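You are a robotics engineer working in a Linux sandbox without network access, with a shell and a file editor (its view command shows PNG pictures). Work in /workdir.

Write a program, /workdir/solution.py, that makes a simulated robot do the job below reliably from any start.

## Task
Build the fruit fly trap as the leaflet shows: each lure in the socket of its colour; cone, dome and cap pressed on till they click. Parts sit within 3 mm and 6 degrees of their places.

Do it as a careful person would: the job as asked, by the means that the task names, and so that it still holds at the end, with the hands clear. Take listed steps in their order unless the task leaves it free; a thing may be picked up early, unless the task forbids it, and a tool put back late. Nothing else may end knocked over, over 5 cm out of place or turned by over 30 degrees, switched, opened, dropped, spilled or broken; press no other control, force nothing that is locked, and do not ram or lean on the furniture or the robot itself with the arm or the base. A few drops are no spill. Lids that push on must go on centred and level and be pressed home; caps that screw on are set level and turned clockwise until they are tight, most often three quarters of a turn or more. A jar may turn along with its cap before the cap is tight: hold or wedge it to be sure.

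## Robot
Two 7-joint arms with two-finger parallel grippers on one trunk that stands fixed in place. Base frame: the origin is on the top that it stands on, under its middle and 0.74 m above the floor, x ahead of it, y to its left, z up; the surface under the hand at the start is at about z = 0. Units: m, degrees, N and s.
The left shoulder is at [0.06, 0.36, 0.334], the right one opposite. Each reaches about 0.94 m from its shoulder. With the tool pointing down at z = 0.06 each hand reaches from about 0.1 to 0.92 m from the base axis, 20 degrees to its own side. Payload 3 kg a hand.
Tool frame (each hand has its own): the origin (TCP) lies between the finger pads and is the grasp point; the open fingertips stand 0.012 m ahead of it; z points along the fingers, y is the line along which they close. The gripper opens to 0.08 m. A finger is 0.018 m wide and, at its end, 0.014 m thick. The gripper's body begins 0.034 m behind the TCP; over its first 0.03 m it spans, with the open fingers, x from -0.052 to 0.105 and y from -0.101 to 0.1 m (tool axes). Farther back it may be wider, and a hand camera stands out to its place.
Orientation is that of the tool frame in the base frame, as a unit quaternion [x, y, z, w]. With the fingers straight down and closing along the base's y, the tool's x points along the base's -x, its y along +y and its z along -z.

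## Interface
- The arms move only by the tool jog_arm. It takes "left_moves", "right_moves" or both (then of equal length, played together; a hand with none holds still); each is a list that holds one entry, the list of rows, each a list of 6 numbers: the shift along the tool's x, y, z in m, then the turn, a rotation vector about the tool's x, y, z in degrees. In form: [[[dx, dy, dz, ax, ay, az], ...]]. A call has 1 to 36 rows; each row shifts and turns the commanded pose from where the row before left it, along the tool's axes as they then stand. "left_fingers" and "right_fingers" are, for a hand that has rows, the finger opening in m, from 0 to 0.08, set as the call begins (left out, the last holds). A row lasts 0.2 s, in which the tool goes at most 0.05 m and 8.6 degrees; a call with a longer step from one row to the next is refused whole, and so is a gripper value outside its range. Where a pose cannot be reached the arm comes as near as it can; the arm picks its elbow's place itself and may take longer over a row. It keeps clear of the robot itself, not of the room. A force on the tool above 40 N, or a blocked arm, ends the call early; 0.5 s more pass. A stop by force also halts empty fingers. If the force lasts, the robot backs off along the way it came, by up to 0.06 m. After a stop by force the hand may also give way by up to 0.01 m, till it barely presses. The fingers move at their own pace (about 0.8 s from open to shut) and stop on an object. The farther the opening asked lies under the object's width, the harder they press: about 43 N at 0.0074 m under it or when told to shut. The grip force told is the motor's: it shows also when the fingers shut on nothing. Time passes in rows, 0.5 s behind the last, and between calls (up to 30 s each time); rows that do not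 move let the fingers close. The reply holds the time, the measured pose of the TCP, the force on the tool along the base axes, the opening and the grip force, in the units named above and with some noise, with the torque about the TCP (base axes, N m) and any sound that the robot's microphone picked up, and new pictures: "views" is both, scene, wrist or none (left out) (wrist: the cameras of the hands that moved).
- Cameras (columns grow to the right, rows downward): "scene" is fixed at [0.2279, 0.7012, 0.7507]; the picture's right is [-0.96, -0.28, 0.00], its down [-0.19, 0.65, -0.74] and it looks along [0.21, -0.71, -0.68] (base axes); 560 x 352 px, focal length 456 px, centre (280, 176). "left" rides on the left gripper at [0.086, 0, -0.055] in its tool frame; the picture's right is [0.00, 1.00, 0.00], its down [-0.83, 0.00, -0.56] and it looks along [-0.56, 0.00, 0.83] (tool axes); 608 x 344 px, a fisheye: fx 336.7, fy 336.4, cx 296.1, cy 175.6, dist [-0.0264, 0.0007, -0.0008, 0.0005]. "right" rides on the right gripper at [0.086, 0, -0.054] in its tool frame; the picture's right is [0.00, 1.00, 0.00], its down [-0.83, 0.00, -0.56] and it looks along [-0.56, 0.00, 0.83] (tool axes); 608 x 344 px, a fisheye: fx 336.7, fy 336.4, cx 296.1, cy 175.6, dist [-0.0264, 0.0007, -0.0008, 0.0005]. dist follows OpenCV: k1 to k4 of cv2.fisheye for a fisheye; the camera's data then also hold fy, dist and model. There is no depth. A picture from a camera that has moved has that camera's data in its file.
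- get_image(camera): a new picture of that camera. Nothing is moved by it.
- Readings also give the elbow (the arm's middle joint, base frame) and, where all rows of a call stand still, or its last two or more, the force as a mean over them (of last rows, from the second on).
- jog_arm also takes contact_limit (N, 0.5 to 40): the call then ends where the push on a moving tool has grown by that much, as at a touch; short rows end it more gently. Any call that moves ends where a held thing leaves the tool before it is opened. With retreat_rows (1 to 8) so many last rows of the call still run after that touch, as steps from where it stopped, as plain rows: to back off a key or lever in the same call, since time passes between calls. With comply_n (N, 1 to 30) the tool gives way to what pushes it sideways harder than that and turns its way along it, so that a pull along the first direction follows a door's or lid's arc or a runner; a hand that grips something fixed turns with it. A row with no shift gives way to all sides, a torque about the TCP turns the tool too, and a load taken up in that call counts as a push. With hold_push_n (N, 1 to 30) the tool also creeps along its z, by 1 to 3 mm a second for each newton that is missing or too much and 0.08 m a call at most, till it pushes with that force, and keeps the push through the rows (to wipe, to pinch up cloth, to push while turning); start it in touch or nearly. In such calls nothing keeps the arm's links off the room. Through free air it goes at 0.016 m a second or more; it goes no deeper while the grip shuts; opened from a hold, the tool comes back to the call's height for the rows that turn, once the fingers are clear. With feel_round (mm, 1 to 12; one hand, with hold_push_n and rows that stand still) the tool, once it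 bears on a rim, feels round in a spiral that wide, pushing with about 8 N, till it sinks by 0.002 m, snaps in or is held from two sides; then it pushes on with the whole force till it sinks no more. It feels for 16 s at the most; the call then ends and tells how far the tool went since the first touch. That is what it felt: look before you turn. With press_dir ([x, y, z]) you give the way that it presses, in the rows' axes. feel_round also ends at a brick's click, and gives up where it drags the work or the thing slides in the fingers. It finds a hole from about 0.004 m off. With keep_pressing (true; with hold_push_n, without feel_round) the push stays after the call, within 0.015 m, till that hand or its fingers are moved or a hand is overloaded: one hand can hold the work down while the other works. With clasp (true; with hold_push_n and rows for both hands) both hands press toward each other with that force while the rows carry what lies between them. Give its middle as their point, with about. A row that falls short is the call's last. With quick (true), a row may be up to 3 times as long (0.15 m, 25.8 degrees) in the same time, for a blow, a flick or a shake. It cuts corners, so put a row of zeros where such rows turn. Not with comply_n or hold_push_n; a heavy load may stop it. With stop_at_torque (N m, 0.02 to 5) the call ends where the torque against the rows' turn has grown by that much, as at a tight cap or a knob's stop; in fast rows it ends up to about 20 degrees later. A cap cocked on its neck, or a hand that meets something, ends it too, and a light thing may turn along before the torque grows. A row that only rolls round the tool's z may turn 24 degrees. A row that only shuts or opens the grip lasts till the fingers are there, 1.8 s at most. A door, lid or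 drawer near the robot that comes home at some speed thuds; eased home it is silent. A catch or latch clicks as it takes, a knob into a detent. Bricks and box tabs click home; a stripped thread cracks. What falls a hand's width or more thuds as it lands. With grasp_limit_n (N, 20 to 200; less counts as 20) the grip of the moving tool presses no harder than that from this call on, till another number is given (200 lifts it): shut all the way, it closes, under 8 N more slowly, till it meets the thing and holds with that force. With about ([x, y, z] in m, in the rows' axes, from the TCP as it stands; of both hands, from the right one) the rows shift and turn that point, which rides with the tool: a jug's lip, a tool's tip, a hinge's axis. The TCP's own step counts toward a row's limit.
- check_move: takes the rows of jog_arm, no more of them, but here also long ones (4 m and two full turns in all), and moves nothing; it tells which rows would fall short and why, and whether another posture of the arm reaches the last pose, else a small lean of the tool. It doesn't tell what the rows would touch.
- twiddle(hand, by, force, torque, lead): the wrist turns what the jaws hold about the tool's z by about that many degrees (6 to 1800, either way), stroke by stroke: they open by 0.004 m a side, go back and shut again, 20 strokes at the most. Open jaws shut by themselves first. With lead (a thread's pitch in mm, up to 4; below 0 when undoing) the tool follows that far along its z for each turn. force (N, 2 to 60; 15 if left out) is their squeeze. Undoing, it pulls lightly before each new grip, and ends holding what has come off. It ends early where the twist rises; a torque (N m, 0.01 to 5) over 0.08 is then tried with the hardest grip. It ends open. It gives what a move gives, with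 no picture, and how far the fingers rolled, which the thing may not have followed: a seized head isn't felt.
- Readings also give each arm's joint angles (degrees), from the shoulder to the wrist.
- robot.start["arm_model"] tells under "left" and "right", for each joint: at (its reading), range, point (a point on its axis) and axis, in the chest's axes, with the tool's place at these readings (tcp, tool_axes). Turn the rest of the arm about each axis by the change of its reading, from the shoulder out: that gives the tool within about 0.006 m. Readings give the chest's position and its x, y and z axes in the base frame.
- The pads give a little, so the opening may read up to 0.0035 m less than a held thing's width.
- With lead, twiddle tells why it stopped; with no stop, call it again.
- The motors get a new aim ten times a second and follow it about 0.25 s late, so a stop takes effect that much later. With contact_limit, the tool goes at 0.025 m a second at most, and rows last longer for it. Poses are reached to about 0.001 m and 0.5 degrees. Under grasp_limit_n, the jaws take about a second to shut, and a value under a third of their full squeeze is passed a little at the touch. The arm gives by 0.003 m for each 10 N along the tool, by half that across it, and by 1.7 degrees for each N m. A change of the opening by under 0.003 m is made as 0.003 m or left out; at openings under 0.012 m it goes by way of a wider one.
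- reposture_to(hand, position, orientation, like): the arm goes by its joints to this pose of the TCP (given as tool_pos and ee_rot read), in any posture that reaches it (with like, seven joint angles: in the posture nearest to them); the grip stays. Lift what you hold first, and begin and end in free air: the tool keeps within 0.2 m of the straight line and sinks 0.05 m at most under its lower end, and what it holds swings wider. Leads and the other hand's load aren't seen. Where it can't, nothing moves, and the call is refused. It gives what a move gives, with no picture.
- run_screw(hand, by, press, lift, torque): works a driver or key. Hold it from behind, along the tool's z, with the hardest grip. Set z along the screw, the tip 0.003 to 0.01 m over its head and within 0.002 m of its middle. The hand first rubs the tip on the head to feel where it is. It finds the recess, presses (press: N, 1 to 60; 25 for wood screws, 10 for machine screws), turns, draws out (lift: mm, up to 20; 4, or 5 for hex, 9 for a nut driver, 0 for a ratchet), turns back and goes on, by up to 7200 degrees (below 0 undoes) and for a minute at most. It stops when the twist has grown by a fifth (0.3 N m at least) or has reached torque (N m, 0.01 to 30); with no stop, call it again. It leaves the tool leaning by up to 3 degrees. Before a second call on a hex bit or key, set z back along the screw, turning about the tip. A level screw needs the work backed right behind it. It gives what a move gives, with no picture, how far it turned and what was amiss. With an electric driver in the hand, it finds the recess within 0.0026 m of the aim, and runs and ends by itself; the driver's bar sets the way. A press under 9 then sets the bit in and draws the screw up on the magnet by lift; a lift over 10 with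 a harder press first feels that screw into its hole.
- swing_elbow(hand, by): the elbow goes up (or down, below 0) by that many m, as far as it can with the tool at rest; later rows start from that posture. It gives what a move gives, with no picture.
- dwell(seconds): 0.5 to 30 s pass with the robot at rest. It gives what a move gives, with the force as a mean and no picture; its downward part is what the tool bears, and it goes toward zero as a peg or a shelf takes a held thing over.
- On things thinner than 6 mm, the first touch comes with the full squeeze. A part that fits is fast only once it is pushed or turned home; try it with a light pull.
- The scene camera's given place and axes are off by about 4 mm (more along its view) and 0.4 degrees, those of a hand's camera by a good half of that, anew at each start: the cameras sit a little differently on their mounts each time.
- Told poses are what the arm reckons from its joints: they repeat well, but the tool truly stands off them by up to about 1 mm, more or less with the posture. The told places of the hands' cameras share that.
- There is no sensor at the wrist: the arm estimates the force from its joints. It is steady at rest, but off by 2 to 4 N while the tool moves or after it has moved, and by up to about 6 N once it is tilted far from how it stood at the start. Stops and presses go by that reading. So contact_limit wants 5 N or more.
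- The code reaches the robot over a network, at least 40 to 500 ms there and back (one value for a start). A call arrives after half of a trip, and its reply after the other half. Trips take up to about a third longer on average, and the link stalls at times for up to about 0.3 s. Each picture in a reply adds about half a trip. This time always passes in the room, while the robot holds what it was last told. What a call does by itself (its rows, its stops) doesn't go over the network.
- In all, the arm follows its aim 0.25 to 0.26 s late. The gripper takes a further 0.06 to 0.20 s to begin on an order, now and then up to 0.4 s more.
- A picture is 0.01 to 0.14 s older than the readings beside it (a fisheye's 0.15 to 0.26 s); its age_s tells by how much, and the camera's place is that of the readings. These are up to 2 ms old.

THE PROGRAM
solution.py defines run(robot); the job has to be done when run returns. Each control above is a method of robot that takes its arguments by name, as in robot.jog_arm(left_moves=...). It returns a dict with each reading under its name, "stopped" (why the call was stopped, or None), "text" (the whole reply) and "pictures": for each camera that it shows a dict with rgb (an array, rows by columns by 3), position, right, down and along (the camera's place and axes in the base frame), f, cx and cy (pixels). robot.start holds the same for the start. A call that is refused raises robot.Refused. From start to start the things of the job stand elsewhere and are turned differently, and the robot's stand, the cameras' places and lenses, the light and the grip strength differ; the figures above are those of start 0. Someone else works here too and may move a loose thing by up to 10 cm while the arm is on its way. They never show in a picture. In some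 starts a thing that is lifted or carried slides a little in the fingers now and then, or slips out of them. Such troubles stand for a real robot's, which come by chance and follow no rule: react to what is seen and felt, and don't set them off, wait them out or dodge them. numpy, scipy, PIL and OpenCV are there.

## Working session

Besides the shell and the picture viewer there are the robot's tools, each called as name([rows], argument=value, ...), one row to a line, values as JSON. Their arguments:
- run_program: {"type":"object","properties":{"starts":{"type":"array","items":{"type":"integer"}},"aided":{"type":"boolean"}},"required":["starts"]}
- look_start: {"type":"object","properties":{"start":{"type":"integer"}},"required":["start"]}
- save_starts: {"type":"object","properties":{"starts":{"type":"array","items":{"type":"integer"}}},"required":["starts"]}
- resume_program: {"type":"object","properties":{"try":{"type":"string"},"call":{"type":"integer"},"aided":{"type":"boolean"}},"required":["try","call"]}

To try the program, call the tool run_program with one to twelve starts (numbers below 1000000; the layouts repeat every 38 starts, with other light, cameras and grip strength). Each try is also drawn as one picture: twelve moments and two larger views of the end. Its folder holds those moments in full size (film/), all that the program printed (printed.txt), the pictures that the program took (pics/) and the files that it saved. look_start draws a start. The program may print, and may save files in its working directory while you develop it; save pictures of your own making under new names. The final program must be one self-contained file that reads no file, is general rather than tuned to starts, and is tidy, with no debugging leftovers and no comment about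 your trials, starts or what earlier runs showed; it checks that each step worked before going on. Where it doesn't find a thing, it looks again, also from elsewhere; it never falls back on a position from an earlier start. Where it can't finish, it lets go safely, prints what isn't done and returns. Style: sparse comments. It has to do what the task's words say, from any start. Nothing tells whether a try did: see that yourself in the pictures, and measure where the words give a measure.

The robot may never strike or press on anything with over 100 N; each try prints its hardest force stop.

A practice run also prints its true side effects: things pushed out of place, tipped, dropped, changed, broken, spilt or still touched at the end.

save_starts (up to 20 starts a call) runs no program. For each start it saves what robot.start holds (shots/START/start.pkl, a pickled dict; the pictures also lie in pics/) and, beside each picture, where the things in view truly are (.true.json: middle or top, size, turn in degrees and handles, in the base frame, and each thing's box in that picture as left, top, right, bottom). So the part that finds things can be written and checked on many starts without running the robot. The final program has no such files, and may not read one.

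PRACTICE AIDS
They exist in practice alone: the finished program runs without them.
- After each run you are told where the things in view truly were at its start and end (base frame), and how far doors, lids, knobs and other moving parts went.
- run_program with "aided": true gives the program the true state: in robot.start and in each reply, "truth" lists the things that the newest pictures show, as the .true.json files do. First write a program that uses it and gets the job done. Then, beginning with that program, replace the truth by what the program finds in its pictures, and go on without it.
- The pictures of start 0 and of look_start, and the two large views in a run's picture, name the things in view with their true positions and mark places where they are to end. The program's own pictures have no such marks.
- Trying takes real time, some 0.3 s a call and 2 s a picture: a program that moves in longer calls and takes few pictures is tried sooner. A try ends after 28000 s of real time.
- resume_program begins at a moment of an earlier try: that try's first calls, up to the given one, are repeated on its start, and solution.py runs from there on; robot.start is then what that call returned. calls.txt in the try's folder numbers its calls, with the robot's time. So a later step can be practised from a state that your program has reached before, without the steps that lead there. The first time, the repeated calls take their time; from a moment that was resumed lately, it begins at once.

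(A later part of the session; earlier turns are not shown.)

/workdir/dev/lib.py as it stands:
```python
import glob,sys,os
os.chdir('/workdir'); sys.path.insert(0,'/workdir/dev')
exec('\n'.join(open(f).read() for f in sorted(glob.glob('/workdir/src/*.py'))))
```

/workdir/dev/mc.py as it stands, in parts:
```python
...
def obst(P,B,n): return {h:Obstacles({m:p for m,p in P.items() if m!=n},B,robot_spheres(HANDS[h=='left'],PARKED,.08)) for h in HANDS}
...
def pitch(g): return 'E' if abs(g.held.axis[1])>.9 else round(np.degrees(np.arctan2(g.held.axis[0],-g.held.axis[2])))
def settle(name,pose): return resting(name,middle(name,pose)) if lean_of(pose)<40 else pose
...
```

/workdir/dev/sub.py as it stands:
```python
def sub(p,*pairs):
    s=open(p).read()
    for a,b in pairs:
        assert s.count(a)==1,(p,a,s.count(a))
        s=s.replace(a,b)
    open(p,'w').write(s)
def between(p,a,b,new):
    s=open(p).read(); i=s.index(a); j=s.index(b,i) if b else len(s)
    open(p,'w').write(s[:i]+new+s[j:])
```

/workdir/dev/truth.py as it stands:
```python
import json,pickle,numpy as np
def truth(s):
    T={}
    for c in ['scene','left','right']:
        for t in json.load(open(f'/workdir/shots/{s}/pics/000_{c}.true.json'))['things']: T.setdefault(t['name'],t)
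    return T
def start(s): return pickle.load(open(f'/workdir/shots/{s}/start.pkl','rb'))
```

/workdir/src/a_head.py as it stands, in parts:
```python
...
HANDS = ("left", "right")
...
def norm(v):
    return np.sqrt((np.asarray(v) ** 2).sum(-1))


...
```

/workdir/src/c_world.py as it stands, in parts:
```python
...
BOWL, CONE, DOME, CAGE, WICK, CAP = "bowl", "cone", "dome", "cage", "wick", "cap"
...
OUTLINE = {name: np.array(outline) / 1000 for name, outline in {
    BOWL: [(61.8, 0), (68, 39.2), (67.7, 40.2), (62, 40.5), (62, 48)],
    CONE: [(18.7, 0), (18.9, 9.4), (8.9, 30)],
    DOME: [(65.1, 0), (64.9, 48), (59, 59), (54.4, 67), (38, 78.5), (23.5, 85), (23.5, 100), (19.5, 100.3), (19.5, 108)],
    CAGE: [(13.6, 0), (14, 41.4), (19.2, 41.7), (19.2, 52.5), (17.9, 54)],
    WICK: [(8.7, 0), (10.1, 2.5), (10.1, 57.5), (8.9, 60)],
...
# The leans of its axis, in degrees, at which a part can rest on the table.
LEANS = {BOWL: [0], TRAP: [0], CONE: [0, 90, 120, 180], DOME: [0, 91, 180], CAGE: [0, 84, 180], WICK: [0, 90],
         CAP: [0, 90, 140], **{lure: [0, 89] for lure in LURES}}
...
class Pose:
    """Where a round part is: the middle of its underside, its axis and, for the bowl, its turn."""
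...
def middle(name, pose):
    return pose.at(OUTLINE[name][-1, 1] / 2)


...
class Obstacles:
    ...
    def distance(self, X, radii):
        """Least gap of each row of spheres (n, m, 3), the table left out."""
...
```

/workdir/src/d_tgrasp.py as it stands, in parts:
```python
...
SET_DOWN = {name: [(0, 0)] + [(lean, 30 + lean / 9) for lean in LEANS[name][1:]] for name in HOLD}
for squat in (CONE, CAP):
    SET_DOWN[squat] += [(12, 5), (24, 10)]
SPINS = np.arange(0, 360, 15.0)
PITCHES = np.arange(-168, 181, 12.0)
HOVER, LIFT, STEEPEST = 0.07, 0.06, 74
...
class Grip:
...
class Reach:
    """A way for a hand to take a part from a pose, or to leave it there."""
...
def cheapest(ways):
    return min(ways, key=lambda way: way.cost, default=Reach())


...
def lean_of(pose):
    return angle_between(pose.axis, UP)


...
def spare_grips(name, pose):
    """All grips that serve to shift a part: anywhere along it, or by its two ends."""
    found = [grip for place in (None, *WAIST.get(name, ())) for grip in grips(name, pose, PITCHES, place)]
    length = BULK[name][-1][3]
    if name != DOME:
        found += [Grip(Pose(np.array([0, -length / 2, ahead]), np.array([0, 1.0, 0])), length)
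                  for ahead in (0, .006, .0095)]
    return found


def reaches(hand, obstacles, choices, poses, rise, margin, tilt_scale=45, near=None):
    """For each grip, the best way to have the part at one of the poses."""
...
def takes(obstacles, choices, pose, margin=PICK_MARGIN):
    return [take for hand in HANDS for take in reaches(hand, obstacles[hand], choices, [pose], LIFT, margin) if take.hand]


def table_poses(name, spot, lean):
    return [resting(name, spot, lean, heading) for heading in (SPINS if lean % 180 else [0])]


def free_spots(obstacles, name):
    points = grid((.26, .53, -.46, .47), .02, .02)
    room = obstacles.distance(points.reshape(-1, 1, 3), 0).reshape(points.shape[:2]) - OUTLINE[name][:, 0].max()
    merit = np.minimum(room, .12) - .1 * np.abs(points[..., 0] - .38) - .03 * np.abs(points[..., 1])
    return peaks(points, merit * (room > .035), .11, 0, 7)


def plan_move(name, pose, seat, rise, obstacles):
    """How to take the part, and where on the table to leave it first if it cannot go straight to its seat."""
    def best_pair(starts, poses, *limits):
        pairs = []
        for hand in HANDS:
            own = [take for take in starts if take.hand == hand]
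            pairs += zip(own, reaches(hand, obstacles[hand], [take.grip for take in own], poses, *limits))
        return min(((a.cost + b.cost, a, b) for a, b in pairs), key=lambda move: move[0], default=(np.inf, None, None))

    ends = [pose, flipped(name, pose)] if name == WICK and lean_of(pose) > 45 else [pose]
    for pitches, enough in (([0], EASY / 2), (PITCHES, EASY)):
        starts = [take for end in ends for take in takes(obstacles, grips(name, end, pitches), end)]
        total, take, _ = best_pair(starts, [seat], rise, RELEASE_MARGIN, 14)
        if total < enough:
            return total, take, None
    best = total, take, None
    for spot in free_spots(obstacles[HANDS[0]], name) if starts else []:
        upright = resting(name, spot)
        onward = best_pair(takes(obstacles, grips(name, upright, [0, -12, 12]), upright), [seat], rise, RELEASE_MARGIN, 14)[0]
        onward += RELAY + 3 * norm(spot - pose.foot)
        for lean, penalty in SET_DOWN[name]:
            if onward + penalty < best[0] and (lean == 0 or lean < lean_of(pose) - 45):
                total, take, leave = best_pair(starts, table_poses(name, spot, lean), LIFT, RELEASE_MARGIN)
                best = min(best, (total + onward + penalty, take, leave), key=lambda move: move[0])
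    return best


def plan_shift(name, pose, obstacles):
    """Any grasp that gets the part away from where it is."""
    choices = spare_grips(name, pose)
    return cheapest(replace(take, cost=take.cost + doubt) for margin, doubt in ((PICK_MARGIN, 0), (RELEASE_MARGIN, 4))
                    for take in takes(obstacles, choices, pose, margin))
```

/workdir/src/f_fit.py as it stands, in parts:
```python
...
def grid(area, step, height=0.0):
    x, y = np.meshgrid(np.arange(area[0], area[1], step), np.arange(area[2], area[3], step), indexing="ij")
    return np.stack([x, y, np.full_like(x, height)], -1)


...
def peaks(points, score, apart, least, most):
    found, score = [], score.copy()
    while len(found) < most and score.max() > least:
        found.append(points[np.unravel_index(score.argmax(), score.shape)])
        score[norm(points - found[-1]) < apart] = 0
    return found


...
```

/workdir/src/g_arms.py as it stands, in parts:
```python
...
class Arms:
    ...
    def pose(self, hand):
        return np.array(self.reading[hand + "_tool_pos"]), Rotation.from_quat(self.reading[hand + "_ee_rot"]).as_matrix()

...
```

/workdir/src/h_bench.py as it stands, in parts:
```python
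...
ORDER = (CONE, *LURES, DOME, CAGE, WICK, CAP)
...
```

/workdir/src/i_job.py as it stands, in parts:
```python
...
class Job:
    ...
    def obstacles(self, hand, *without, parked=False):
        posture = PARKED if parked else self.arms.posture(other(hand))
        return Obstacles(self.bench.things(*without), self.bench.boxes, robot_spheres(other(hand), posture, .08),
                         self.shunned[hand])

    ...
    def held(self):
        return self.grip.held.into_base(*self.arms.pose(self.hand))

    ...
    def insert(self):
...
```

```bash
cd /workdir; cat dev/hook.py dev/mc.py dev/load.py dev/sub.py; ls runs | tail -40
```

```text
# ---- development logging
import pickle, time as _time
_NAMES = {'trap bowl':'bowl','black entry cone':'cone','clear dome':'dome','green wick cage':'cage','pink wick':'wick','green hanger cap':'cap','red lure':'red lure','white lure':'white lure','blue lure':'blue lure'}
_T={}; _S={'n':0,'pics':[],'tag':'','job':None}
def _mm(v): return np.round(np.array(v)*1000,1).tolist()
_print=print; _F=open('log.txt','w')
def print(*a): _print(*a); _print(*a,file=_F,flush=True)
def _log(*a): _print('[%d %.0f]'%(_S['n'],_S['job'].arms.reading['time']),*a,file=_F,flush=True)
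_note=Arms.note
def note(self,r):
    _S['n']+=1
    for t in r.get('truth') or []:
        n=_NAMES.get(t['name'])
        if n:
            o=_T.get(n); _T[n]=t
            if o and norm(np.array(o['centre'])-t['centre'])>.004 and n!=_S['job'].name: _log('   TRUTH moved',n,o['centre'],t['centre'],t['tilt'])
    x=_note(self,r)
    j=_S['job']
    if j.grip and j.name in _T and any(_NAMES.get(t['name'])==j.name for t in r.get('truth') or []):
        p,R=self.pose(j.hand); c=R.T@(np.array(_T[j.name]['centre'])-p)
        if _S.get('c') is None: _S['c']=c; _S['t0']=r['time']
        elif norm(c-_S['c'])>.003: _log('   SLIDE',j.name,_S['tag'],'after %.1f s'%(r['time']-_S['t0']),_mm(c-_S['c']),'w',self.opening(j.hand)); _S['c']=c
    elif not j.grip: _S['c']=None
    extra=[(l[:16] if 'as much as was asked' in l else l[:220]) for l in r['text'].split('\n') if not l.startswith(('left_','right_','chest','time','left joints','right joints','stops so far')) and 'picture' not in l and l.strip()]
    extra=[l for l in extra if not l.startswith(('stopped in row','heard: snap'))]
    if extra: _log('   ..',extra)
    if r.get('pictures'):
        j=_S['job']
        for h,pic in r['pictures'].items():
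            _S['pics'].append(dict(n=_S['n'],tag=_S['tag'],cam=h,pic={**pic,'rgb':cv2.imencode('.png',pic['rgb'])[1]},read={k:v for k,v in r.items() if k!='pictures'},mount=self.mounts[h].copy(),name=j.name,
               held=(j.grip.held.foot,j.grip.held.axis) if j.grip else None,loose={n:(p.foot,p.axis,p.yaw) for n,p in j.bench.loose.items()},seated=list(j.bench.seated)))
    return x
Arms.note=note
def _err(n,pose):
    t=_T.get(BOWL if n==TRAP else n)
    if not t: return ''
    c=pose.at(t['size'][2]/2 if t['tilt']<5 else BULK[n][-1][3]/2)
    return 'err %s tilt %d/%.1f'%(_mm(c-t['centre']),t['tilt'],angle_between(pose.axis,UP))+(' yaw %.1f'%((pose.yaw-t['yaw']+180)%360-180) if n==BOWL else '')
def _wrap(cls,f,after=None,before=None):
    g=getattr(cls,f)
    def w(self,*a,**k):
        old=_S['tag']
        if cls is Job: _S['tag']=f
        if before: before(self,*a)
        try: r=g(self,*a,**k)
        finally: _S['tag']=old
        if after: after(self,r,*a)
        return r
    setattr(cls,f,w)
_refine=refine
def refine(v,n,*a,**k):
    f=_refine(v,n,*a,**k); _S['score']=f.score; return f
_seek=seek
def seek(v,n,*a,**k):
    f=_seek(v,n,*a,**k)
    if _S['tag']!='survey': _log('   seek',n,len(v),'%.2f'%f.score,f.pose.foot.round(3),f.pose.axis.round(2),_err(n,f.pose))
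    return f
_wrap(Job,'survey',lambda j,r:_log('survey',{h:_mm(m) for h,m in j.arms.mounts.items()},'boxes',len(j.bench.boxes),'missing',[n for n in (BOWL,)+ORDER if n not in j.bench.loose],'; '.join(n+' '+_err(n,p) for n,p in j.bench.loose.items() if _T.get(n) and norm(middle(n,p)[:2]-_T[n]['centre'][:2])>.002)))
_wrap(Bench,'confirm',lambda b,r,n,*a:_log('  confirm',n,r,'%.2f'%_S['score'],b.loose[n].foot.round(4),_err(n,b.loose[n])))
_wrap(Job,'pick',before=lambda j,n,t:_log('=== pick',n,t.hand,'pitch %.0f cost %.1f'%(t.grip.pitch(),t.cost)))
_rh=refine_held
def refine_held(v,n,pose,p,R):
    f=_rh(v,n,pose,p,R); j=_S['job']
    _log('  held w %.1f'%(j.arms.opening(j.hand)*1000),_err(n,pose),'| seen %.2f'%f.score,'d',_mm(f.pose.foot-pose.foot),'%.1f'%angle_between(f.pose.axis,pose.axis),_err(n,f.pose))
    return f
_wrap(Bench,'sits',lambda b,r,n,*a:r or _log('  NOT SITTING',n,'%.2f'%_S['score']))
_wrap(Job,'search',before=lambda j,n,*a:_log('search',n))
_wrap(Job,'set_down',before=lambda j,p,*a:_log('set_down',p.foot.round(3),p.axis.round(2)))
_wrap(Job,'aim'); _wrap(Job,'insert',lambda j,r:_log('  done',j.name,[(_T[n]['centre'],_T[n]['tilt'],_T[n]['foot_top_z']) for n in (j.name,BOWL) if n in _T]))
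_jog=Arms.jog
_S['trace']=[]
def jog(self,hand,*a,**k):
    r=_jog(self,hand,*a,**k); j=_S['job']
    if j.grip and _S['tag'] in('probe','press'): _S['trace'].append('%.1f%s F%.0f%s'%(j.above_seat()*1000,_mm((j.held().foot-j.bench.seat(j.name).foot)[:2]),self.force(hand)[2],'!'*r))
    return r
Arms.jog=jog
def _tr(k):
    def f(j,r,*a): _log('    ',k,r,' '.join(_S['trace']).replace(', ',',')); _S['trace'].clear()
    return f
_wrap(Job,'probe',_tr('probe')); _wrap(Job,'press',_tr('press'))
_hop=Arms.hop
def hop(self,hand,q,splits=2):
    if splits<2: _log('   split hop',splits)
    r=_hop(self,hand,q,splits)
    if not r: _log('   hop failed',splits)
    return r
Arms.hop=hop
_cr=Arms.can_reach
def can_reach(self,*a):
    r=_cr(self,*a); _S['n']+=1
    if not r: _log('   CANNOT REACH')
    return r
Arms.can_reach=can_reach
_init=Job.__init__
def init(self,robot): _init(self,robot); _S['job']=self
Job.__init__=init
_run=run
def run(robot):
    try: _run(robot)
    finally:
        for d in _S['pics']: pass
        pickle.dump(_S['pics'],open('pics.pkl','wb')); _log('end cpu %.0f'%_time.process_time())
exec(open('/workdir/dev/load.py').read())
from tplan import layout
import time
def surface(name,pose):
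    o=np.vstack([OUTLINE[name]]+[[(.003,.057)]]*(name==CAP)); t=np.linspace(0,len(o)-1,len(o)*4)
    r=np.interp(t,np.arange(len(o)),o[:,0]); z=np.interp(t,np.arange(len(o)),o[:,1])
    ring=CIRCLE@frame_about(pose.axis).T
    return (pose.foot+z[:,None,None]*pose.axis+r[:,None,None]*ring).reshape(-1,3)
def obst(P,B,n): return {h:Obstacles({m:p for m,p in P.items() if m!=n},B,robot_spheres(HANDS[h=='left'],PARKED,.08)) for h in HANDS}
def true_gap(P,B,n,pose):
    X=surface(n,pose); g=[1]
    for m,p in P.items():
        if m==n: continue
        if m in (BOWL,TRAP): g.append((norm((X-p.foot)[:,:2])-np.interp(X[:,2],[0,.04],[.0618,.068])).min())
        else: g.append(ring_distance(X,p,BULK[m]).min()-1e-4)
    for c,h,R in B: g.append(norm(np.maximum(np.abs((X-c)@R)-(h-.003),0)).min()-1e-4)
    for h in HANDS: g.append((norm((X-SHOULDER*MIRROR[h])[:,:2])-.08).min())
    g.append((norm(X[:,:2])-.052).min())
    return min(g)
def scene(seed):
    rng=np.random.default_rng(seed)
    while True:
        s=int(rng.integers(38)); P,B=layout(s)
        if all(n in P for n in PARTS) and B: break
    B=list(B)
    for n in (1,3):
        while True:
            c=np.array([rng.uniform(.15,.5),rng.uniform(-.5,.5),.012])
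            if all(norm(c-p.foot)>.07+OUTLINE[m][:,0].max()+.015*n for m,p in P.items()) and min(norm(c-b[0]) for b in B)>.15: break
        B.append(box(c,[.023,.012+.014*n,.014]))
    k=int(rng.choice([0,1,2,3,4,5,6,7],p=[.14,.14,.14,.14,.02,.14,.14,.14])); name=ORDER[k]; bowl=P[BOWL]
    for n in ORDER[:k]: P[n]=seat_of(n,bowl)
    if k>4:
        for n in (BOWL,CONE,DOME)+LURES: del P[n]
        P[TRAP]=bowl
    home=P[name].foot
    while True:
        f=0 if rng.random()<.6 else rng.random(); spot=home+(bowl.foot-home)*f+rng.normal(0,.025,3)
        leans=LEANS[name][1:]; lean=rng.choice(leans,p={CONE:[.1,.8,.1],CAGE:[.85,.15],DOME:[1,0],CAP:[.6,.4]}.get(name,[1.]))
        hd=rng.uniform(0,360); pose=resting(name,spot,lean,hd)
        if true_gap(P,B,name,pose)>0: break
    if name in LURES+(WICK,CAP):
        d=turn(UP,hd+90)[:,0]*.002
        for _ in range(int(rng.exponential(25))):
            nxt=replace(pose,foot=pose.foot+d)
            if true_gap(P,B,name,nxt)<0: break
            pose=nxt
    P[name]=pose
    return s,name,P,B,bowl
def away(name,take,P,B):
    ob=obst(P,B,name)[take.hand]; best=Reach()
    for lean,pen in sorted(SET_DOWN[name],key=lambda o:o[1]):
        for spot in free_spots(ob,name):
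            if pen<best.cost:
                w,=reaches(take.hand,ob,[take.grip],table_poses(name,spot,lean),LIFT,RELEASE_MARGIN)
                best=cheapest([best,replace(w,cost=w.cost+pen+3*norm(spot-take.pose.foot))])
    return best
def pitch(g): return 'E' if abs(g.held.axis[1])>.9 else round(np.degrees(np.arctan2(g.held.axis[0],-g.held.axis[2])))
def settle(name,pose): return resting(name,middle(name,pose)) if lean_of(pose)<40 else pose
def solve(seed):
    s,name,P,B,bowl=scene(seed); t=time.time(); g=true_gap(P,B,name,P[name])
    txt='%d L%d %s lean %d at %s gap %.0f:'%(seed,s,name,lean_of(P[name]),middle(name,P[name])[:2].round(2),g*1000)
    seat=raised(seat_of(name,bowl),LET_GO[name]+.004); ok=False
    for k in range(6):
        c,take,leave=plan_move(name,P[name],seat,OVER[name]-SEAT[name],obst(P,B,name))
        if np.isfinite(c):
            txt+=' %s%s:%.0f'%(take.hand[0],pitch(take.grip),c)
            if leave is None: ok=True; break
            P[name]=settle(name,leave.pose); txt+='>%d'%lean_of(leave.pose); continue
        near=sorted((n for n in P if n in ORDER[ORDER.index(name):] and norm(middle(n,P[n])-middle(name,P[name]))<.16),key=lambda n:norm(middle(n,P[n])-middle(name,P[name])))
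        for n in near:
            take=plan_shift(n,P[n],obst(P,B,n))
            if take.hand: break
        else: break
        w=away(n,take,P,B)
        if not w.hand: txt+=' NOWHERE'; break
        P[n]=settle(n,w.pose); txt+=' [%s %s%s:%.0f>%d]'%(n if n!=name else 'shift',take.hand[0],pitch(take.grip),take.cost,lean_of(w.pose))
    return txt+(' OK' if ok else ' FAIL')+' %.0fs'%(time.time()-t)
if __name__=='__main__':
    for seed in range(int(sys.argv[1]),int(sys.argv[2])): print(solve(seed),flush=True)
exec(open('/workdir/dev/lib.py').read())
from data import *
def rd_q(r,h): return np.radians(READING_SIGN*np.array(r[h+'_joint angles'])+READING_ZERO)
def rd_pose(r,h): return np.array(r[h+'_tool_pos']), Rotation.from_quat(r[h+'_ee_rot']).as_matrix()
FEET=np.array([(0.06,s*.36,z,r) for s in (-1,1) for z,r in ((.03,.074),(.1,.062))]+[(0,0,.03,.05),(0,0,.07,.05)]+[(*POST.at(t),.02) for t in np.arange(0,.5,.025)])
def mkview(pic,r,h,mount):
    o='left' if h=='right' else 'right'; C,Rr=robot_spheres(o,rd_q(r,o),.08)
    own=LINK_OF<=4
    sph=(np.vstack([C,link_centres(h,rd_q(r,h))[0][own],FEET[:,:3]]),np.r_[Rr,LINK_BALLS[own,3],FEET[:,3]])
    return View(pic,mount,sph,finger_points(*rd_pose(r,h),r[h+'_grip_width']))
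def load_survey(f):
    D,T=survey(f); M={h:np.zeros(6) for h in HANDS}
    return [mkview(d['pic'],d['read'],d['cam'],M[d['cam']]) for d in D if d['cam']!='scene'],T,M
def load_shot(f,mount=None):
    d=pickle.load(open(f,'rb')); r=d['read']; h=min(HANDS,key=lambda h:norm(d['pic']['position']-np.array(r[h+'_tool_pos'])))
    return mkview(d['pic'],r,h,np.zeros(6) if mount is None else mount[h]),{NAMES.get(t['name']):t for t in r.get('truth') or []},h,r
View.rgb=property(lambda v: np.exp(v.maps["tone"]/MAP_STEPS)-40)
PAL=dict(wood=(40,70,110),yellow=(0,255,255),black=(255,0,160),pale=(255,255,255),green=(0,255,0),pink=(200,120,255),red=(0,0,255),blue=(255,80,0))
def classim(v):
    im=sum(v.maps[c][...,None]/MAP_STEPS*np.array(PAL[c]) for c in PAL); im[v.depth<8]*=.5; return im.astype(np.uint8)
def sheet(ims,cols,out='/tmp/m1.png',sc=1):
    ims=[cv2.resize(i,None,fx=sc,fy=sc,interpolation=cv2.INTER_AREA) for i in ims]
    while len(ims)%cols: ims.append(ims[0]*0)
    cv2.imwrite(out,np.vstack([np.hstack(ims[i:i+cols]) for i in range(0,len(ims),cols)]))
def tpose(t):
    return Pose(np.array(t['centre'])-UP*t['size'][2]/2,yaw=t['yaw'])
def overlay(v,name,pose,reach=4,zoom=3,half=None):
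    X,out,off,hit,cn=match(v,name,pose,reach); X,out,off,hit=(a[cn>.5] for a in (X,out,off,hit)); c=v.project(middle(name,pose)); uv=v.project(X)
    if half is None: half=int(np.abs(uv-c).max()+12) if len(uv) else 40
    z=300/(2*half); A=np.array([[z,0,150-z*c[0]],[0,z,150-z*c[1]]]); im=cv2.warpAffine(np.clip(v.rgb[:,:,::-1]*1.3,0,255).astype(np.uint8),A,(300,300),flags=cv2.INTER_CUBIC)
    px=norm(X-v.p)/v.focal[0]; uv2=v.project(X+(px*off)[:,None]*out)
    for a,b,h in zip(uv,uv2,hit):
        a=(a-c)*z+150; b=(b-c)*z+150
        if h: cv2.line(im,tuple(a.round().astype(int)),tuple(b.round().astype(int)),(0,0,255),1)
        cv2.circle(im,tuple(a.round().astype(int)),1,(255,255,0) if h else (255,0,255),-1)
    return im[::-1,::-1].copy()
def shader(parts):
    def shade(views,name):
        near=best_views(views,middle(name,parts[name]),8)
        for v in near: v.shade([c for n,p in parts.items() if n!=name and not(n==BOWL and norm(p.foot-parts[name].foot)<.07) for c in part_points(n,p)])
        return near
    return shade
PARTS=(BOWL,DOME,CAP,CAGE,CONE,WICK,RED,WHITE,BLUE)
def load_pics(run):
    D=pickle.load(open(f'/workdir/runs/{run}/pics.pkl','rb'))
    for d in D: d['pic']['rgb']=cv2.imdecode(d['pic']['rgb'],1)
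    return D
def view_of(d,mount=None): return mkview(d['pic'],d['read'],d['cam'],d['mount'] if mount is None else mount)
def truth_of(d): return {NAMES.get(t['name']):t for t in d['read'].get('truth') or []}
def bench_of(d):
    b=Bench(); b.loose={n:Pose(*p) for n,p in d['loose'].items()}; b.seated=d['seated']; return b
def held_of(d): return {d["name"]:Pose(*d["held"]).into_base(*rd_pose(d["read"],d["cam"]))} if d["held"] else {}
def draw(v,name,pose,reach=4,im=None,z=2):
    if im is None: im=cv2.resize(np.clip(v.rgb[:,:,::-1]*1.3,0,255).astype(np.uint8),None,fx=z,fy=z,interpolation=cv2.INTER_CUBIC)
    X,out,off,hit,cn=match(v,name,pose,reach); uv=v.project(X); px=norm(X-v.p)/v.focal[0]; uv2=v.project(X+(px*off)[:,None]*out)
    for a,b,h,c in zip((uv+.5)*z-.5,(uv2+.5)*z-.5,hit,cn):
        if h: cv2.line(im,tuple(a.round().astype(int)),tuple(b.round().astype(int)),(0,0,255),1)
        cv2.circle(im,tuple(a.round().astype(int)),1,(255,255,0) if h else (255,0,255) if c>.5 else (90,90,90),-1)
    return im
def sub(p,*pairs):
    s=open(p).read()
    for a,b in pairs:
        assert s.count(a)==1,(p,a,s.count(a))
        s=s.replace(a,b)
    open(p,'w').write(s)
def between(p,a,b,new):
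    s=open(p).read(); i=s.index(a); j=s.index(b,i) if b else len(s)
    open(p,'w').write(s[:i]+new+s[j:])
011_start1
011_start12
011_start18
011_start2
011_start22
011_start24
011_start3
011_start4
011_start6
011_start8
011_start9
012_start1
013_start8
014_start8
015_start1
016_start0
016_start22
016_start24
016_start6
016_start7
016_start8
017_start1
017_start10
017_start11
017_start2
017_start3
017_start4
017_start5
017_start9
018_start1
020_start1
020_start10
020_start12
020_start13
020_start14
020_start15
020_start16
020_start17
020_start18
020_start19
```

```bash
cd /workdir; cat dev/tplan.py dev/lib.py dev/t7.py; nproc; cat runs/020_start18/log.txt | cut -c1-220 | tail -60
```

```text
exec(open('/workdir/dev/load.py').read())
from truth import truth
import time
def leaflet_boxes(t):
    flat=turn(UP,t['yaw']+90); foot=np.array([*t['centre'][:2],0])+flat@[-.0965,0,0]; face=flat@turn([0,1,0],LEAFLET_LEAN); W=LEAFLET_HALF_WIDTH
    return [box(foot+face@[.012,0,.161],[.015,W+.004,.166],face),box(foot+flat@[.1,0,0],[.1,W+.006,.004],flat),box(foot+flat@[.15,0,.045],[.05,W+.004,.045],flat),box(foot+flat@[.175,0,.11],[.025,W+.004,.11],flat)]
def layout(s):
    T={NAMES.get(n):t for n,t in truth(s).items()}
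    return {n:tpose(T[n]) for n in PARTS if n in T}, leaflet_boxes(T['leaflet']) if 'leaflet' in T else []
def obst(P,B,n): return {h:Obstacles({m:p for m,p in P.items() if m!=n},B,robot_spheres(HANDS[h=='left'],PARKED,.08)) for h in HANDS}
if __name__=='__main__':
  for s in map(int,sys.argv[1:]):
    P,B=layout(s); out=[]; t=time.time()
    if BOWL not in P: print(s,'no bowl'); continue
    bowl=P[BOWL]
    for n in (CONE,RED,WHITE,BLUE,DOME,CAGE,WICK,CAP):
        seat=seat_of(n,bowl); rs=raised(seat,LET_GO[n]+.004)
        if n in P:
            txt=n[:4]
            for k in range(4):
                c,take,leave=plan_move(n,P[n],rs,OVER[n]-SEAT[n],obst(P,B,n))
                if take is None or not np.isfinite(c): txt+=' FAIL%s'%P[n].foot[:2]; break
                txt+=' %s%d:%.0f'%(take.hand[0],round(take.grip.pitch()),c)
                if leave is None: break
                P[n]=leave.pose; txt+='>'
            out.append(txt)
        P[n]=seat
    print(s,bowl.foot[:2],'%.0fs'%(time.time()-t),' | '.join(out),flush=True)
import glob,sys,os
os.chdir('/workdir'); sys.path.insert(0,'/workdir/dev')
exec('\n'.join(open(f).read() for f in sorted(glob.glob('/workdir/src/*.py'))))
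exec(open('/workdir/dev/load.py').read())
run=sys.argv[1]; ns=list(map(int,sys.argv[2:]))
D=load_pics(run)
ims=[np.clip(d['pic']['rgb'][:,:,::-1]*1.2,0,255).astype(np.uint8) for d in D if d['n'] in ns]
sheet(ims,3)
2
[32 57] survey {'left': [2.7, 1.3, -5.4, 2.6, 4.3, -1.3], 'right': [0.9, -0.7, -0.4, -0.4, -4.1, 0.0]} boxes 12 missing [] dome err [2.0, -0.3, 0.0] tilt 0/0.0
[32 57] === pick cone right pitch 0 cost 0.2
[35 76]   confirm cone True 0.81 [0.327  0.2115 0.    ] err [-0.0, 0.5, 0.0] tilt 0/0.0
[44 89]   held w 36.9 err [0.7, 0.5, -0.2] tilt 0/0.5 | seen 0.49 d [0.2, 0.1, -0.0] 0.2 err [0.8, 0.5, -0.2] tilt 0/0.6
[44 89]   confirm bowl True 0.83 [0.1616 0.0572 0.    ] err [0.6, 1.2, 0.0] tilt 0/0.0 yaw -0.4
[50 96]      probe True 20.8[-0.6,0.3] F1 17.5[-0.2,-0.6] F2 13.6[0.5,0.9] F2 1.0[-0.1,0.3] F2
[56 103]      press True 0.9[0.2,0.3] F6 0.9[0.2,0.5] F9 0.8[0.1,0.4] F14 0.7[0.3,0.5] F17 -0.4[0.1,0.3] F20 -0.4[0.2,-0.1] F3
[59 107]   confirm bowl True 0.83 [0.1612 0.0571 0.    ] err [1.2, 0.1, 0.0] tilt 0/0.0 yaw -0.8
[59 107]   done cone [([0.16, 0.057, 0.049], 0, [0.034, 0.064]), ([0.16, 0.057, 0.024], 0, [0.0, 0.048])]
[59 107] === pick red lure right pitch 12 cost 0.3
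[61 114]   confirm red lure True 0.90 [ 0.316  -0.0411  0.    ] err [-0.0, -0.1, 0.0] tilt 0/0.0
[70 126]   held w 17.0 err [0.3, -0.4, 0.4] tilt 0/0.1 | seen 0.71 d [0.0, 0.6, 0.0] 0.1 err [0.3, 0.1, 0.4] tilt 0/0.1
[70 126]   confirm bowl True 0.88 [0.1603 0.0572 0.    ] err [0.3, 0.2, 0.0] tilt 0/0.0 yaw -0.2
[76 136]      probe True 30.9[-0.5,-1.2] F-0 26.9[0.1,0.1] F1 24.5[0.2,-0.1] F1 0.1[0.5,0.1] F2
[77 138]      press True 0.8[0.3,-0.2] F0
[80 141]   confirm bowl True 0.87 [0.1604 0.0575 0.    ] err [0.4, 0.5, 0.0] tilt 0/0.0 yaw 0.1
[80 141]   done red lure [([0.134, 0.087, 0.036], 0, [0.004, 0.068]), ([0.16, 0.057, 0.024], 0, [0.0, 0.048])]
[80 141] === pick white lure right pitch 12 cost 0.3
[82 146]   confirm white lure True 0.87 [0.2342 0.1828 0.    ] err [0.2, -0.2, 0.0] tilt 0/0.0
Trying again: the white lure left the fingers.
[88 154] search white lure
[93 162]    seek white lure 2 0.40 [ 0.744 -0.209  0.008] [ 0.   -1.    0.02] err [529.0, -393.0, 0.4] tilt 89/89.0
[96 172]    seek white lure 3 0.80 [0.232 0.179 0.008] [-0.51 -0.86  0.02] err [1.0, -0.0, 0.4] tilt 89/89.0
Not fitted: white lure, blue lure, dome, cage, wick, cap, because no hand can get at the white lure.
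[98 179] end cpu 21
```

```bash
cd /workdir; cat > /tmp/e1.py <<'EOF'
import sys; sys.path.insert(0,'/workdir/dev')
from sub import *
sub('src/c_world.py',("CONE: [0, 90, 120, 180]","CONE: [0, 120, 180]"))
sub('src/d_tgrasp.py',
("""for squat in (CONE, CAP):
    SET_DOWN[squat] += [(12, 5), (24, 10)]
""","""SET_DOWN[CAP] += [(12, 5), (24, 10), (36, 14)]  # squat parts right themselves
SET_DOWN[CONE] += [(12, 5), (24, 10), (36, 14), (44, 18)]
FREE_AREA = (.24, .61, -.38, .39)
"""),
("""        found += [Grip(Pose(np.array([0, -length / 2, ahead]), np.array([0, 1.0, 0])), length)
                  for ahead in (0, .006, .0095)]""",
"""        found += [Grip(Pose(np.array([aside, -length / 2, ahead]), np.array([0, 1.0, 0])), length)
                  for ahead in (0, .006, .0095) for aside in (0, -.006, .006)]"""),
)
between('src/d_tgrasp.py','def free_spots','def plan_move','''def free_spots(obstacles, name, taken=()):
    """Places on the table where the part can be left, with what each costs."""
    points = grid(FREE_AREA, .02, .02)
    room = obstacles.distance(points.reshape(-1, 1, 3), 0).reshape(points.shape[:2]) - OUTLINE[name][:, 0].max()
    merit = np.minimum(room, .14) - .1 * np.abs(points[..., 0] - .38) - .03 * np.abs(points[..., 1]) + .03
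    for spot in taken:
        merit[norm((points - spot)[..., :2]) < .07] *= .1
    spots = peaks(points, merit * (room > .03), .09, 0, 9)
    return [(spot, 100 * (merit.max() - merit[(points == spot).all(-1)][0])) for spot in spots]


''')
sub('src/d_tgrasp.py',
("    for spot in free_spots(obstacles[HANDS[0]], name) if starts else []:","    for spot, _ in free_spots(obstacles[HANDS[0]], name) if starts else []:"))
between('src/d_tgrasp.py','def plan_shift',None,'''def plan_leave(name, grip, hand, obstacles, taken, near=None):
    """Where and how the hand can leave the part, away from the places taken."""
    best, spots = Reach(), free_spots(obstacles, name, taken)
    for lean, penalty in sorted(SET_DOWN[name], key=lambda option: option[1]):
        for spot, crowding in spots:
            if penalty + crowding < best.cost:
                way, = reaches(hand, obstacles, [grip], table_poses(name, spot, lean), LIFT, PICK_MARGIN, near=near)
                best = cheapest([best, replace(way, cost=way.cost + penalty + crowding)])
    return best


def plan_shift(name, pose, obstacles):
    """Any grasp that gets the part away from where it is to a free spot."""
    choices = spare_grips(name, pose)
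    ways = [replace(take, cost=take.cost + doubt + 500 * abs(take.grip.held.foot[0]) * abs(take.grip.held.axis[1]))
            for margin, doubt in ((PICK_MARGIN, 0), (RELEASE_MARGIN, 4)) for take in takes(obstacles, choices, pose, margin)]
    return next((take for take in sorted(ways, key=lambda way: way.cost)[:6]
                 if plan_leave(name, take.grip, take.hand, obstacles[take.hand], [pose.foot]).hand), Reach())


''')
between('dev/mc.py','def away','def pitch','')
between('dev/mc.py','        near=sorted','    return txt','''        near=sorted((n for n in P if n in ORDER[ORDER.index(name):] and norm(middle(n,P[n])-middle(name,P[name]))<.16),key=lambda n:norm(middle(n,P[n])-middle(name,P[name]))+moved_.count(n))
        for n in near:
            take=plan_shift(n,P[n],obst(P,B,n))
            if take.hand: break
        else: break
        moved_.append(n); taken.append(middle(n,P[n]))
        w=plan_leave(n,take.grip,take.hand,obst(P,B,n)[take.hand],taken)
        if not w.hand: txt+=' NOWHERE'; break
        P[n]=settle(n,w.pose); txt+=' [%s %s%s:%.0f>%d]'%(n if n!=name else 'shift',take.hand[0],pitch(take.grip),take.cost,lean_of(w.pose))
''')
sub('dev/mc.py',("ok=False\n","ok=False; moved_=[]; taken=[]\n"),("CONE:[.1,.8,.1]","CONE:[.88,.12]"),("lean_of(pose)<40","lean_of(pose)<50"),("range(6)","range(8)"))
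EOF
python /tmp/e1.py; export OMP_NUM_THREADS=1 OPENBLAS_NUM_THREADS=1; (timeout 560 python dev/mc.py 0 70 > /tmp/mc1.txt 2>&1 &  timeout 560 python dev/mc.py 70 140 > /tmp/mc2.txt 2>&1; wait); cat /tmp/mc1.txt /tmp/mc2.txt | grep -c OK;  cat /tmp/mc1.txt /tmp/mc2.txt | grep -v OK; cat /tmp/mc1.txt /tmp/mc2.txt | grep OK | grep '\['
```

```text
132
15 L35 cap lean 89 at [0.53 0.13] gap 3: FAIL 0s
41 L25 cone lean 119 at [0.42 0.02] gap 36: FAIL 0s
55 L36 blue lure lean 89 at [0.54 0.12] gap 2: FAIL 0s
65 L6 blue lure lean 89 at [0.15 0.43] gap 22: FAIL 0s
87 L23 cone lean 119 at [0.46 0.32] gap 49: [red lure r0:0>0] FAIL 3s
106 L20 red lure lean 89 at [0.16 0.39] gap 0: [white lure r-24:1>0] FAIL 2s
116 L6 red lure lean 89 at [0.1  0.21] gap 13: FAIL 0s
127 L19 wick lean 89 at [ 0.15 -0.26] gap 36: FAIL 0s
0 L32 cap lean 89 at [ 0.27 -0.08] gap 49: l-36:12 OK 4s
1 L17 white lure lean 89 at [0.11 0.13] gap 7: [shift r84:6>89] l72:13>0 l0:3 OK 4s
2 L31 cap lean 89 at [0.23 0.05] gap 97: r72:19>11 r0:1 OK 7s
3 L30 cage lean 84 at [ 0.18 -0.18] gap 107: [shift l-84:0>84] r-36:11 OK 6s
4 L27 wick lean 89 at [0.42 0.32] gap 65: r72:16>0 l0:3 OK 3s
5 L25 wick lean 89 at [ 0.2  -0.21] gap 95: r-48:15>0 l0:3 OK 4s
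6 L16 wick lean 89 at [ 0.38 -0.14] gap 63: l72:14>0 l0:3 OK 4s
7 L35 wick lean 89 at [ 0.32 -0.33] gap 152: l72:14>0 l-12:3 OK 4s
8 L27 blue lure lean 89 at [0.24 0.52] gap 76: l60:21>0 l12:4 OK 3s
9 L16 blue lure lean 89 at [0.38 0.13] gap 38: l-48:14>0 l0:3 OK 4s
10 L36 wick lean 89 at [0.39 0.06] gap 97: r72:13>0 r0:3 OK 5s
11 L5 cage lean 84 at [ 0.48 -0.33] gap 110: r-36:10 OK 2s
12 L23 wick lean 89 at [ 0.24 -0.26] gap 96: l72:14>0 l0:3 OK 4s
13 L32 cap lean 140 at [ 0.44 -0.37] gap 154: l120:49>89 r60:19>12 l0:1 OK 16s
14 L5 white lure lean 89 at [0.37 0.35] gap 60: l72:14>0 l-12:3 OK 4s
16 L20 wick lean 89 at [0.45 0.12] gap 90: r72:14>0 r0:3 OK 4s
17 L32 wick lean 89 at [ 0.41 -0.15] gap 132: r72:13>0 l0:3 OK 5s
18 L33 cap lean 140 at [0.15 0.09] gap 47: r-84:51>89 l-36:11 OK 9s
19 L13 cap lean 140 at [ 0.29 -0.12] gap 23: l144:55>89 r-48:18 OK 10s
20 L33 wick lean 89 at [ 0.12 -0.21] gap 62: l72:16>0 r0:3 OK 3s
21 L23 wick lean 89 at [ 0.4 -0.1] gap 21: r72:15>0 l0:3 OK 4s
22 L13 blue lure lean 89 at [0.41 0.18] gap 89: r72:15>0 l-12:4 OK 5s
23 L1 blue lure lean 89 at [0.48 0.41] gap 39: l-48:21>0 r0:3 OK 3s
24 L21 cage lean 84 at [ 0.36 -0.34] gap 58: r-36:12 OK 4s
25 L19 red lure lean 89 at [0.32 0.16] gap 13: [shift r108:0>89] [blue lure r0:0>0] [shift r-96:0>89] l72:17>0 r0:3 OK 10s
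26 L32 blue lure lean 89 at [0.23 0.19] gap 63: [shift rE:0>89] r72:14>0 l12:3 OK 8s
27 L0 wick lean 89 at [ 0.29 -0.26] gap 62: l72:14>0 l0:3 OK 4s
28 L25 white lure lean 89 at [0.3  0.53] gap 89: l-48:14>0 r0:3 OK 3s
29 L35 cap lean 140 at [0.41 0.12] gap 49: l108:49>89 l-48:15 OK 15s
30 L4 red lure lean 89 at [0.17 0.3 ] gap 19: [shift r-108:1>89] l72:16>0 r-12:3 OK 4s
31 L20 red lure lean 89 at [0.19 0.55] gap 129: l72:22>0 l-12:3 OK 4s
32 L33 blue lure lean 89 at [0.32 0.14] gap 110: r72:15>0 r0:3 OK 3s
33 L33 white lure lean 89 at [0.29 0.03] gap 24: [shift rE:0>89] r72:15>0 r12:3 OK 4s
34 L0 cap lean 140 at [ 0.36 -0.06] gap 110: r-108:49>89 l-36:12 OK 13s
35 L3 white lure lean 89 at [0.38 0.29] gap 72: l-48:15>0 r0:4 OK 4s
36 L6 blue lure lean 89 at [0.16 0.43] gap 8: l72:23>0 r-12:3 OK 3s
37 L6 blue lure lean 89 at [0.18 0.44] gap 45: l-48:17>0 r-12:3 OK 4s
38 L9 cone lean 119 at [0.26 0.07] gap 16: [shift r-132:0>119] l96:31>43 r0:1 OK 10s
39 L37 cage lean 84 at [ 0.19 -0.17] gap 28: [shift lE:3>84] l-36:12 OK 6s
40 L21 white lure lean 89 at [0.35 0.29] gap 101: l72:18>0 r0:3 OK 3s
42 L3 cage lean 84 at [ 0.26 -0.09] gap 137: l72:15>0 r-12:3 OK 4s
43 L19 cap lean 89 at [ 0.55 -0.22] gap 138: r-48:13 OK 3s
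44 L25 wick lean 89 at [ 0.25 -0.24] gap 1: l72:14>0 l0:3 OK 4s
45 L35 blue lure lean 89 at [0.31 0.28] gap 97: r72:14>0 r12:4 OK 3s
46 L19 cap lean 89 at [ 0.57 -0.34] gap 257: r-48:16 OK 4s
47 L3 wick lean 89 at [0.21 0.03] gap 32: r-48:15 OK 4s
48 L4 red lure lean 89 at [0.16 0.29] gap 18: [shift r-108:4>89] l72:16>0 r-12:3 OK 4s
49 L1 blue lure lean 89 at [0.44 0.5 ] gap 88: l-48:15>0 r0:3 OK 3s
50 L27 red lure lean 89 at [0.31 0.64] gap 63: [shift l-96:0>89] l72:13>0 l0:3 OK 6s
51 L35 white lure lean 89 at [0.17 0.24] gap 46: [shift r-108:1>89] l-48:17>0 r12:5 OK 5s
52 L36 cone lean 119 at [0.39 0.01] gap 25: r96:33>43 r0:1 OK 6s
53 L0 wick lean 89 at [ 0.39 -0.24] gap 84: l72:14>0 l-12:3 OK 7s
54 L19 blue lure lean 89 at [0.41 0.23] gap 77: [shift r-84:0>89] l-48:14>0 l12:3 OK 7s
56 L13 cone lean 119 at [0.44 0.08] gap 14: [red lure r0:0>0] r96:33>43 l0:1 OK 10s
57 L25 red lure lean 89 at [0.41 0.24] gap 58: [shift rE:0>89] r72:15>0 r0:3 OK 5s
58 L19 cap lean 140 at [ 0.52 -0.3 ] gap 208: r-108:49>89 r-48:16 OK 13s
59 L31 cone lean 119 at [0.36 0.19] gap 1: l96:33>43 l0:1 OK 6s
60 L6 white lure lean 89 at [0.43 0.14] gap 42: r72:20>0 r12:3 OK 4s
61 L16 cone lean 119 at [0.35 0.08] gap 25: [shift l132:0>119] l96:32>43 l0:1 OK 14s
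62 L17 cap lean 89 at [ 0.15 -0.22] gap 50: l-48:16 OK 4s
63 L17 white lure lean 89 at [0.13 0.19] gap 28: [shift rE:8>89] r72:15>0 r12:3 OK 5s
64 L19 cage lean 84 at [ 0.31 -0.48] gap 165: r-36:10 OK 3s
66 L35 cap lean 89 at [0.44 0.1 ] gap 40: r84:22>23 r0:1 OK 6s
67 L21 wick lean 89 at [ 0.39 -0.09] gap 199: l72:14>0 r0:3 OK 6s
68 L18 cage lean 84 at [ 0.25 -0.4 ] gap 13: [shift rE:4>84] l60:12>0 r0:2 OK 4s
69 L25 cone lean 119 at [ 0.41 -0.01] gap 64: l-72:33>43 r0:1 OK 6s
70 L24 white lure lean 89 at [0.38 0.2 ] gap 70: r72:15>0 r12:4 OK 4s
71 L36 wick lean 89 at [0.35 0.07] gap 95: r72:14>0 r0:3 OK 4s
72 L36 blue lure lean 89 at [0.49 0.06] gap 40: [shift rE:0>89] r72:14>0 r12:3 OK 7s
73 L31 red lure lean 89 at [0.25 0.17] gap 51: l72:16>0 r-12:3 OK 3s
74 L7 wick lean 89 at [ 0.23 -0.13] gap 40: [shift rE:11>89] r72:13>0 l0:3 OK 5s
75 L25 cone lean 180 at [0.45 0.02] gap 24: l-144:53>119 l96:31>43 r0:1 OK 15s
76 L21 cap lean 140 at [ 0.2  -0.28] gap 56: l120:50>89 l-36:12 OK 11s
77 L24 cage lean 84 at [ 0.47 -0.19] gap 87: l60:12>0 r0:2 OK 4s
78 L27 cage lean 84 at [0.46 0.1 ] gap 72: l-60:22 OK 2s
79 L4 cone lean 119 at [0.23 0.2 ] gap 94: [shift r-120:0>119] l96:31>43 r0:1 OK 13s
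80 L27 red lure lean 89 at [0.37 0.57] gap 1: [shift lE:4>89] l-48:14>0 l0:3 OK 3s
81 L16 cone lean 119 at [0.43 0.09] gap 70: r96:32>43 l0:1 OK 6s
82 L27 cone lean 119 at [0.4  0.41] gap 33: [shift l144:5>119] l96:33>43 l0:1 OK 10s
83 L20 blue lure lean 89 at [0.39 0.36] gap 88: r72:15>0 r12:4 OK 4s
84 L24 blue lure lean 89 at [0.18 0.32] gap 20: r-48:15>0 r-12:4 OK 4s
85 L27 blue lure lean 89 at [0.2  0.49] gap 83: l-48:15>0 l12:3 OK 3s
86 L36 white lure lean 89 at [0.39 0.41] gap 4: l-48:38>0 r12:3 OK 4s
88 L19 red lure lean 89 at [0.34 0.11] gap 1: l-48:14>0 r0:3 OK 4s
89 L32 red lure lean 89 at [0.26 0.13] gap 24: [blue lure r0:0>0] l72:27>0 r0:3 OK 6s
90 L24 cone lean 119 at [ 0.39 -0.03] gap 37: l-72:32>43 r0:1 OK 7s
91 L27 wick lean 89 at [0.42 0.21] gap 73: r72:14>0 l0:3 OK 4s
92 L17 blue lure lean 89 at [0.12 0.06] gap 53: [shift r-96:0>89] l72:15>0 l0:3 OK 4s
93 L36 cage lean 84 at [ 0.15 -0.07] gap 95: r-36:12 OK 3s
94 L1 white lure lean 89 at [0.22 0.54] gap 130: [shift l120:1>89] r-48:21>0 r12:3 OK 7s
95 L17 cage lean 84 at [ 0.47 -0.36] gap 38: r-36:10 OK 2s
96 L31 red lure lean 89 at [0.26 0.06] gap 38: r-48:17>0 r-12:3 OK 4s
97 L5 cage lean 84 at [ 0.34 -0.23] gap 85: l60:18>0 l0:2 OK 4s
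98 L35 white lure lean 89 at [0.26 0.29] gap 48: r72:24>0 r12:5 OK 4s
99 L36 white lure lean 89 at [0.17 0.5 ] gap 66: l-48:15>0 r12:3 OK 4s
100 L31 red lure lean 89 at [0.29 0.2 ] gap 31: [shift r84:0>89] r-48:15>0 r-12:3 OK 7s
101 L35 red lure lean 89 at [0.2  0.15] gap 0: [shift r108:4>89] l-48:16>0 r-12:3 OK 5s
102 L16 red lure lean 89 at [0.36 0.37] gap 59: l-48:14>0 r0:3 OK 3s
103 L20 cone lean 119 at [0.29 0.21] gap 16: r96:33>43 l0:1 OK 6s
104 L26 blue lure lean 89 at [0.21 0.31] gap 49: [shift r-60:1>89] r72:13>0 r0:3 OK 6s
105 L10 blue lure lean 89 at [0.4  0.01] gap 21: [shift l108:4>89] r72:14>0 r0:3 OK 7s
107 L4 cone lean 119 at [0.18 0.22] gap 75: [red lure r60:2>0] r-72:32>43 r0:1 OK 5s
108 L0 red lure lean 89 at [0.1  0.22] gap 52: [shift rE:8>89] l-48:14>0 r0:3 OK 3s
109 L21 red lure lean 89 at [0.48 0.27] gap 25: r72:14>0 r0:3 OK 3s
110 L35 cage lean 84 at [ 0.53 -0.04] gap 85: r72:14>0 r0:2 OK 3s
111 L18 red lure lean 89 at [ 0.3  -0.05] gap 52: [shift l-84:0>89] r-48:16>0 r-12:5 OK 6s
112 L7 wick lean 89 at [ 0.25 -0.22] gap 90: l72:15>0 r0:3 OK 3s
113 L10 cap lean 89 at [ 0.16 -0.06] gap 79: l96:27>36 l0:1 OK 4s
114 L6 wick lean 89 at [0.37 0.02] gap 55: l72:16>0 r-12:3 OK 4s
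115 L23 blue lure lean 89 at [0.18 0.19] gap 60: [shift rE:1>89] l72:14>0 l-12:3 OK 6s
117 L5 cap lean 89 at [0.35 0.17] gap 55: l-48:13 OK 4s
118 L35 wick lean 89 at [ 0.32 -0.14] gap 120: l72:14>0 l-12:3 OK 7s
119 L16 wick lean 89 at [ 0.44 -0.16] gap 53: [shift lE:2>89] r72:13>0 l0:3 OK 6s
120 L32 cage lean 84 at [ 0.52 -0.05] gap 45: r-36:11 OK 4s
121 L10 white lure lean 89 at [0.33 0.29] gap 28: l-48:14>0 r0:3 OK 3s
122 L32 cage lean 84 at [ 0.4  -0.04] gap 112: l-36:11 OK 4s
123 L0 cap lean 140 at [ 0.43 -0.11] gap 101: l-108:50>89 l-48:15 OK 15s
124 L33 cage lean 180 at [ 0.08 -0.13] gap 42: [shift l180:1>180] r-108:55>84 r72:33>0 l0:2 OK 12s
125 L17 wick lean 89 at [ 0.2  -0.26] gap 19: l72:21>0 r0:3 OK 3s
126 L0 cap lean 140 at [ 0.37 -0.09] gap 133: r-108:49>89 l-36:12 OK 15s
128 L26 cone lean 119 at [0.17 0.05] gap 77: r-72:36>43 r0:1 OK 6s
129 L21 white lure lean 89 at [0.37 0.42] gap 6: [shift l-72:0>89] r72:14>0 r0:3 OK 5s
130 L27 blue lure lean 89 at [0.34 0.49] gap 0: [shift lE:15>89] l-48:14>0 l12:3 OK 5s
131 L17 cone lean 119 at [0.4  0.17] gap 116: r96:32>43 r0:1 OK 10s
132 L32 cap lean 140 at [ 0.4  -0.34] gap 234: l120:49>89 r72:20>12 l0:1 OK 16s
133 L19 wick lean 89 at [ 0.24 -0.17] gap 93: l72:13>0 l0:3 OK 4s
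134 L36 red lure lean 89 at [0.45 0.2 ] gap 6: [shift r96:0>89] r72:15>0 r12:3 OK 7s
135 L18 red lure lean 89 at [0.26 0.07] gap 10: [shift r72:2>89] r72:15>0 r-12:5 OK 7s
136 L37 blue lure lean 89 at [0.22 0.13] gap 93: r72:13>0 r0:3 OK 4s
137 L18 wick lean 89 at [ 0.21 -0.48] gap 81: r-48:15 OK 3s
138 L24 cage lean 84 at [ 0.48 -0.18] gap 85: l-48:15 OK 3s
139 L16 red lure lean 89 at [ 0.49 -0.12] gap 38: l72:16>0 r0:3 OK 3s
```

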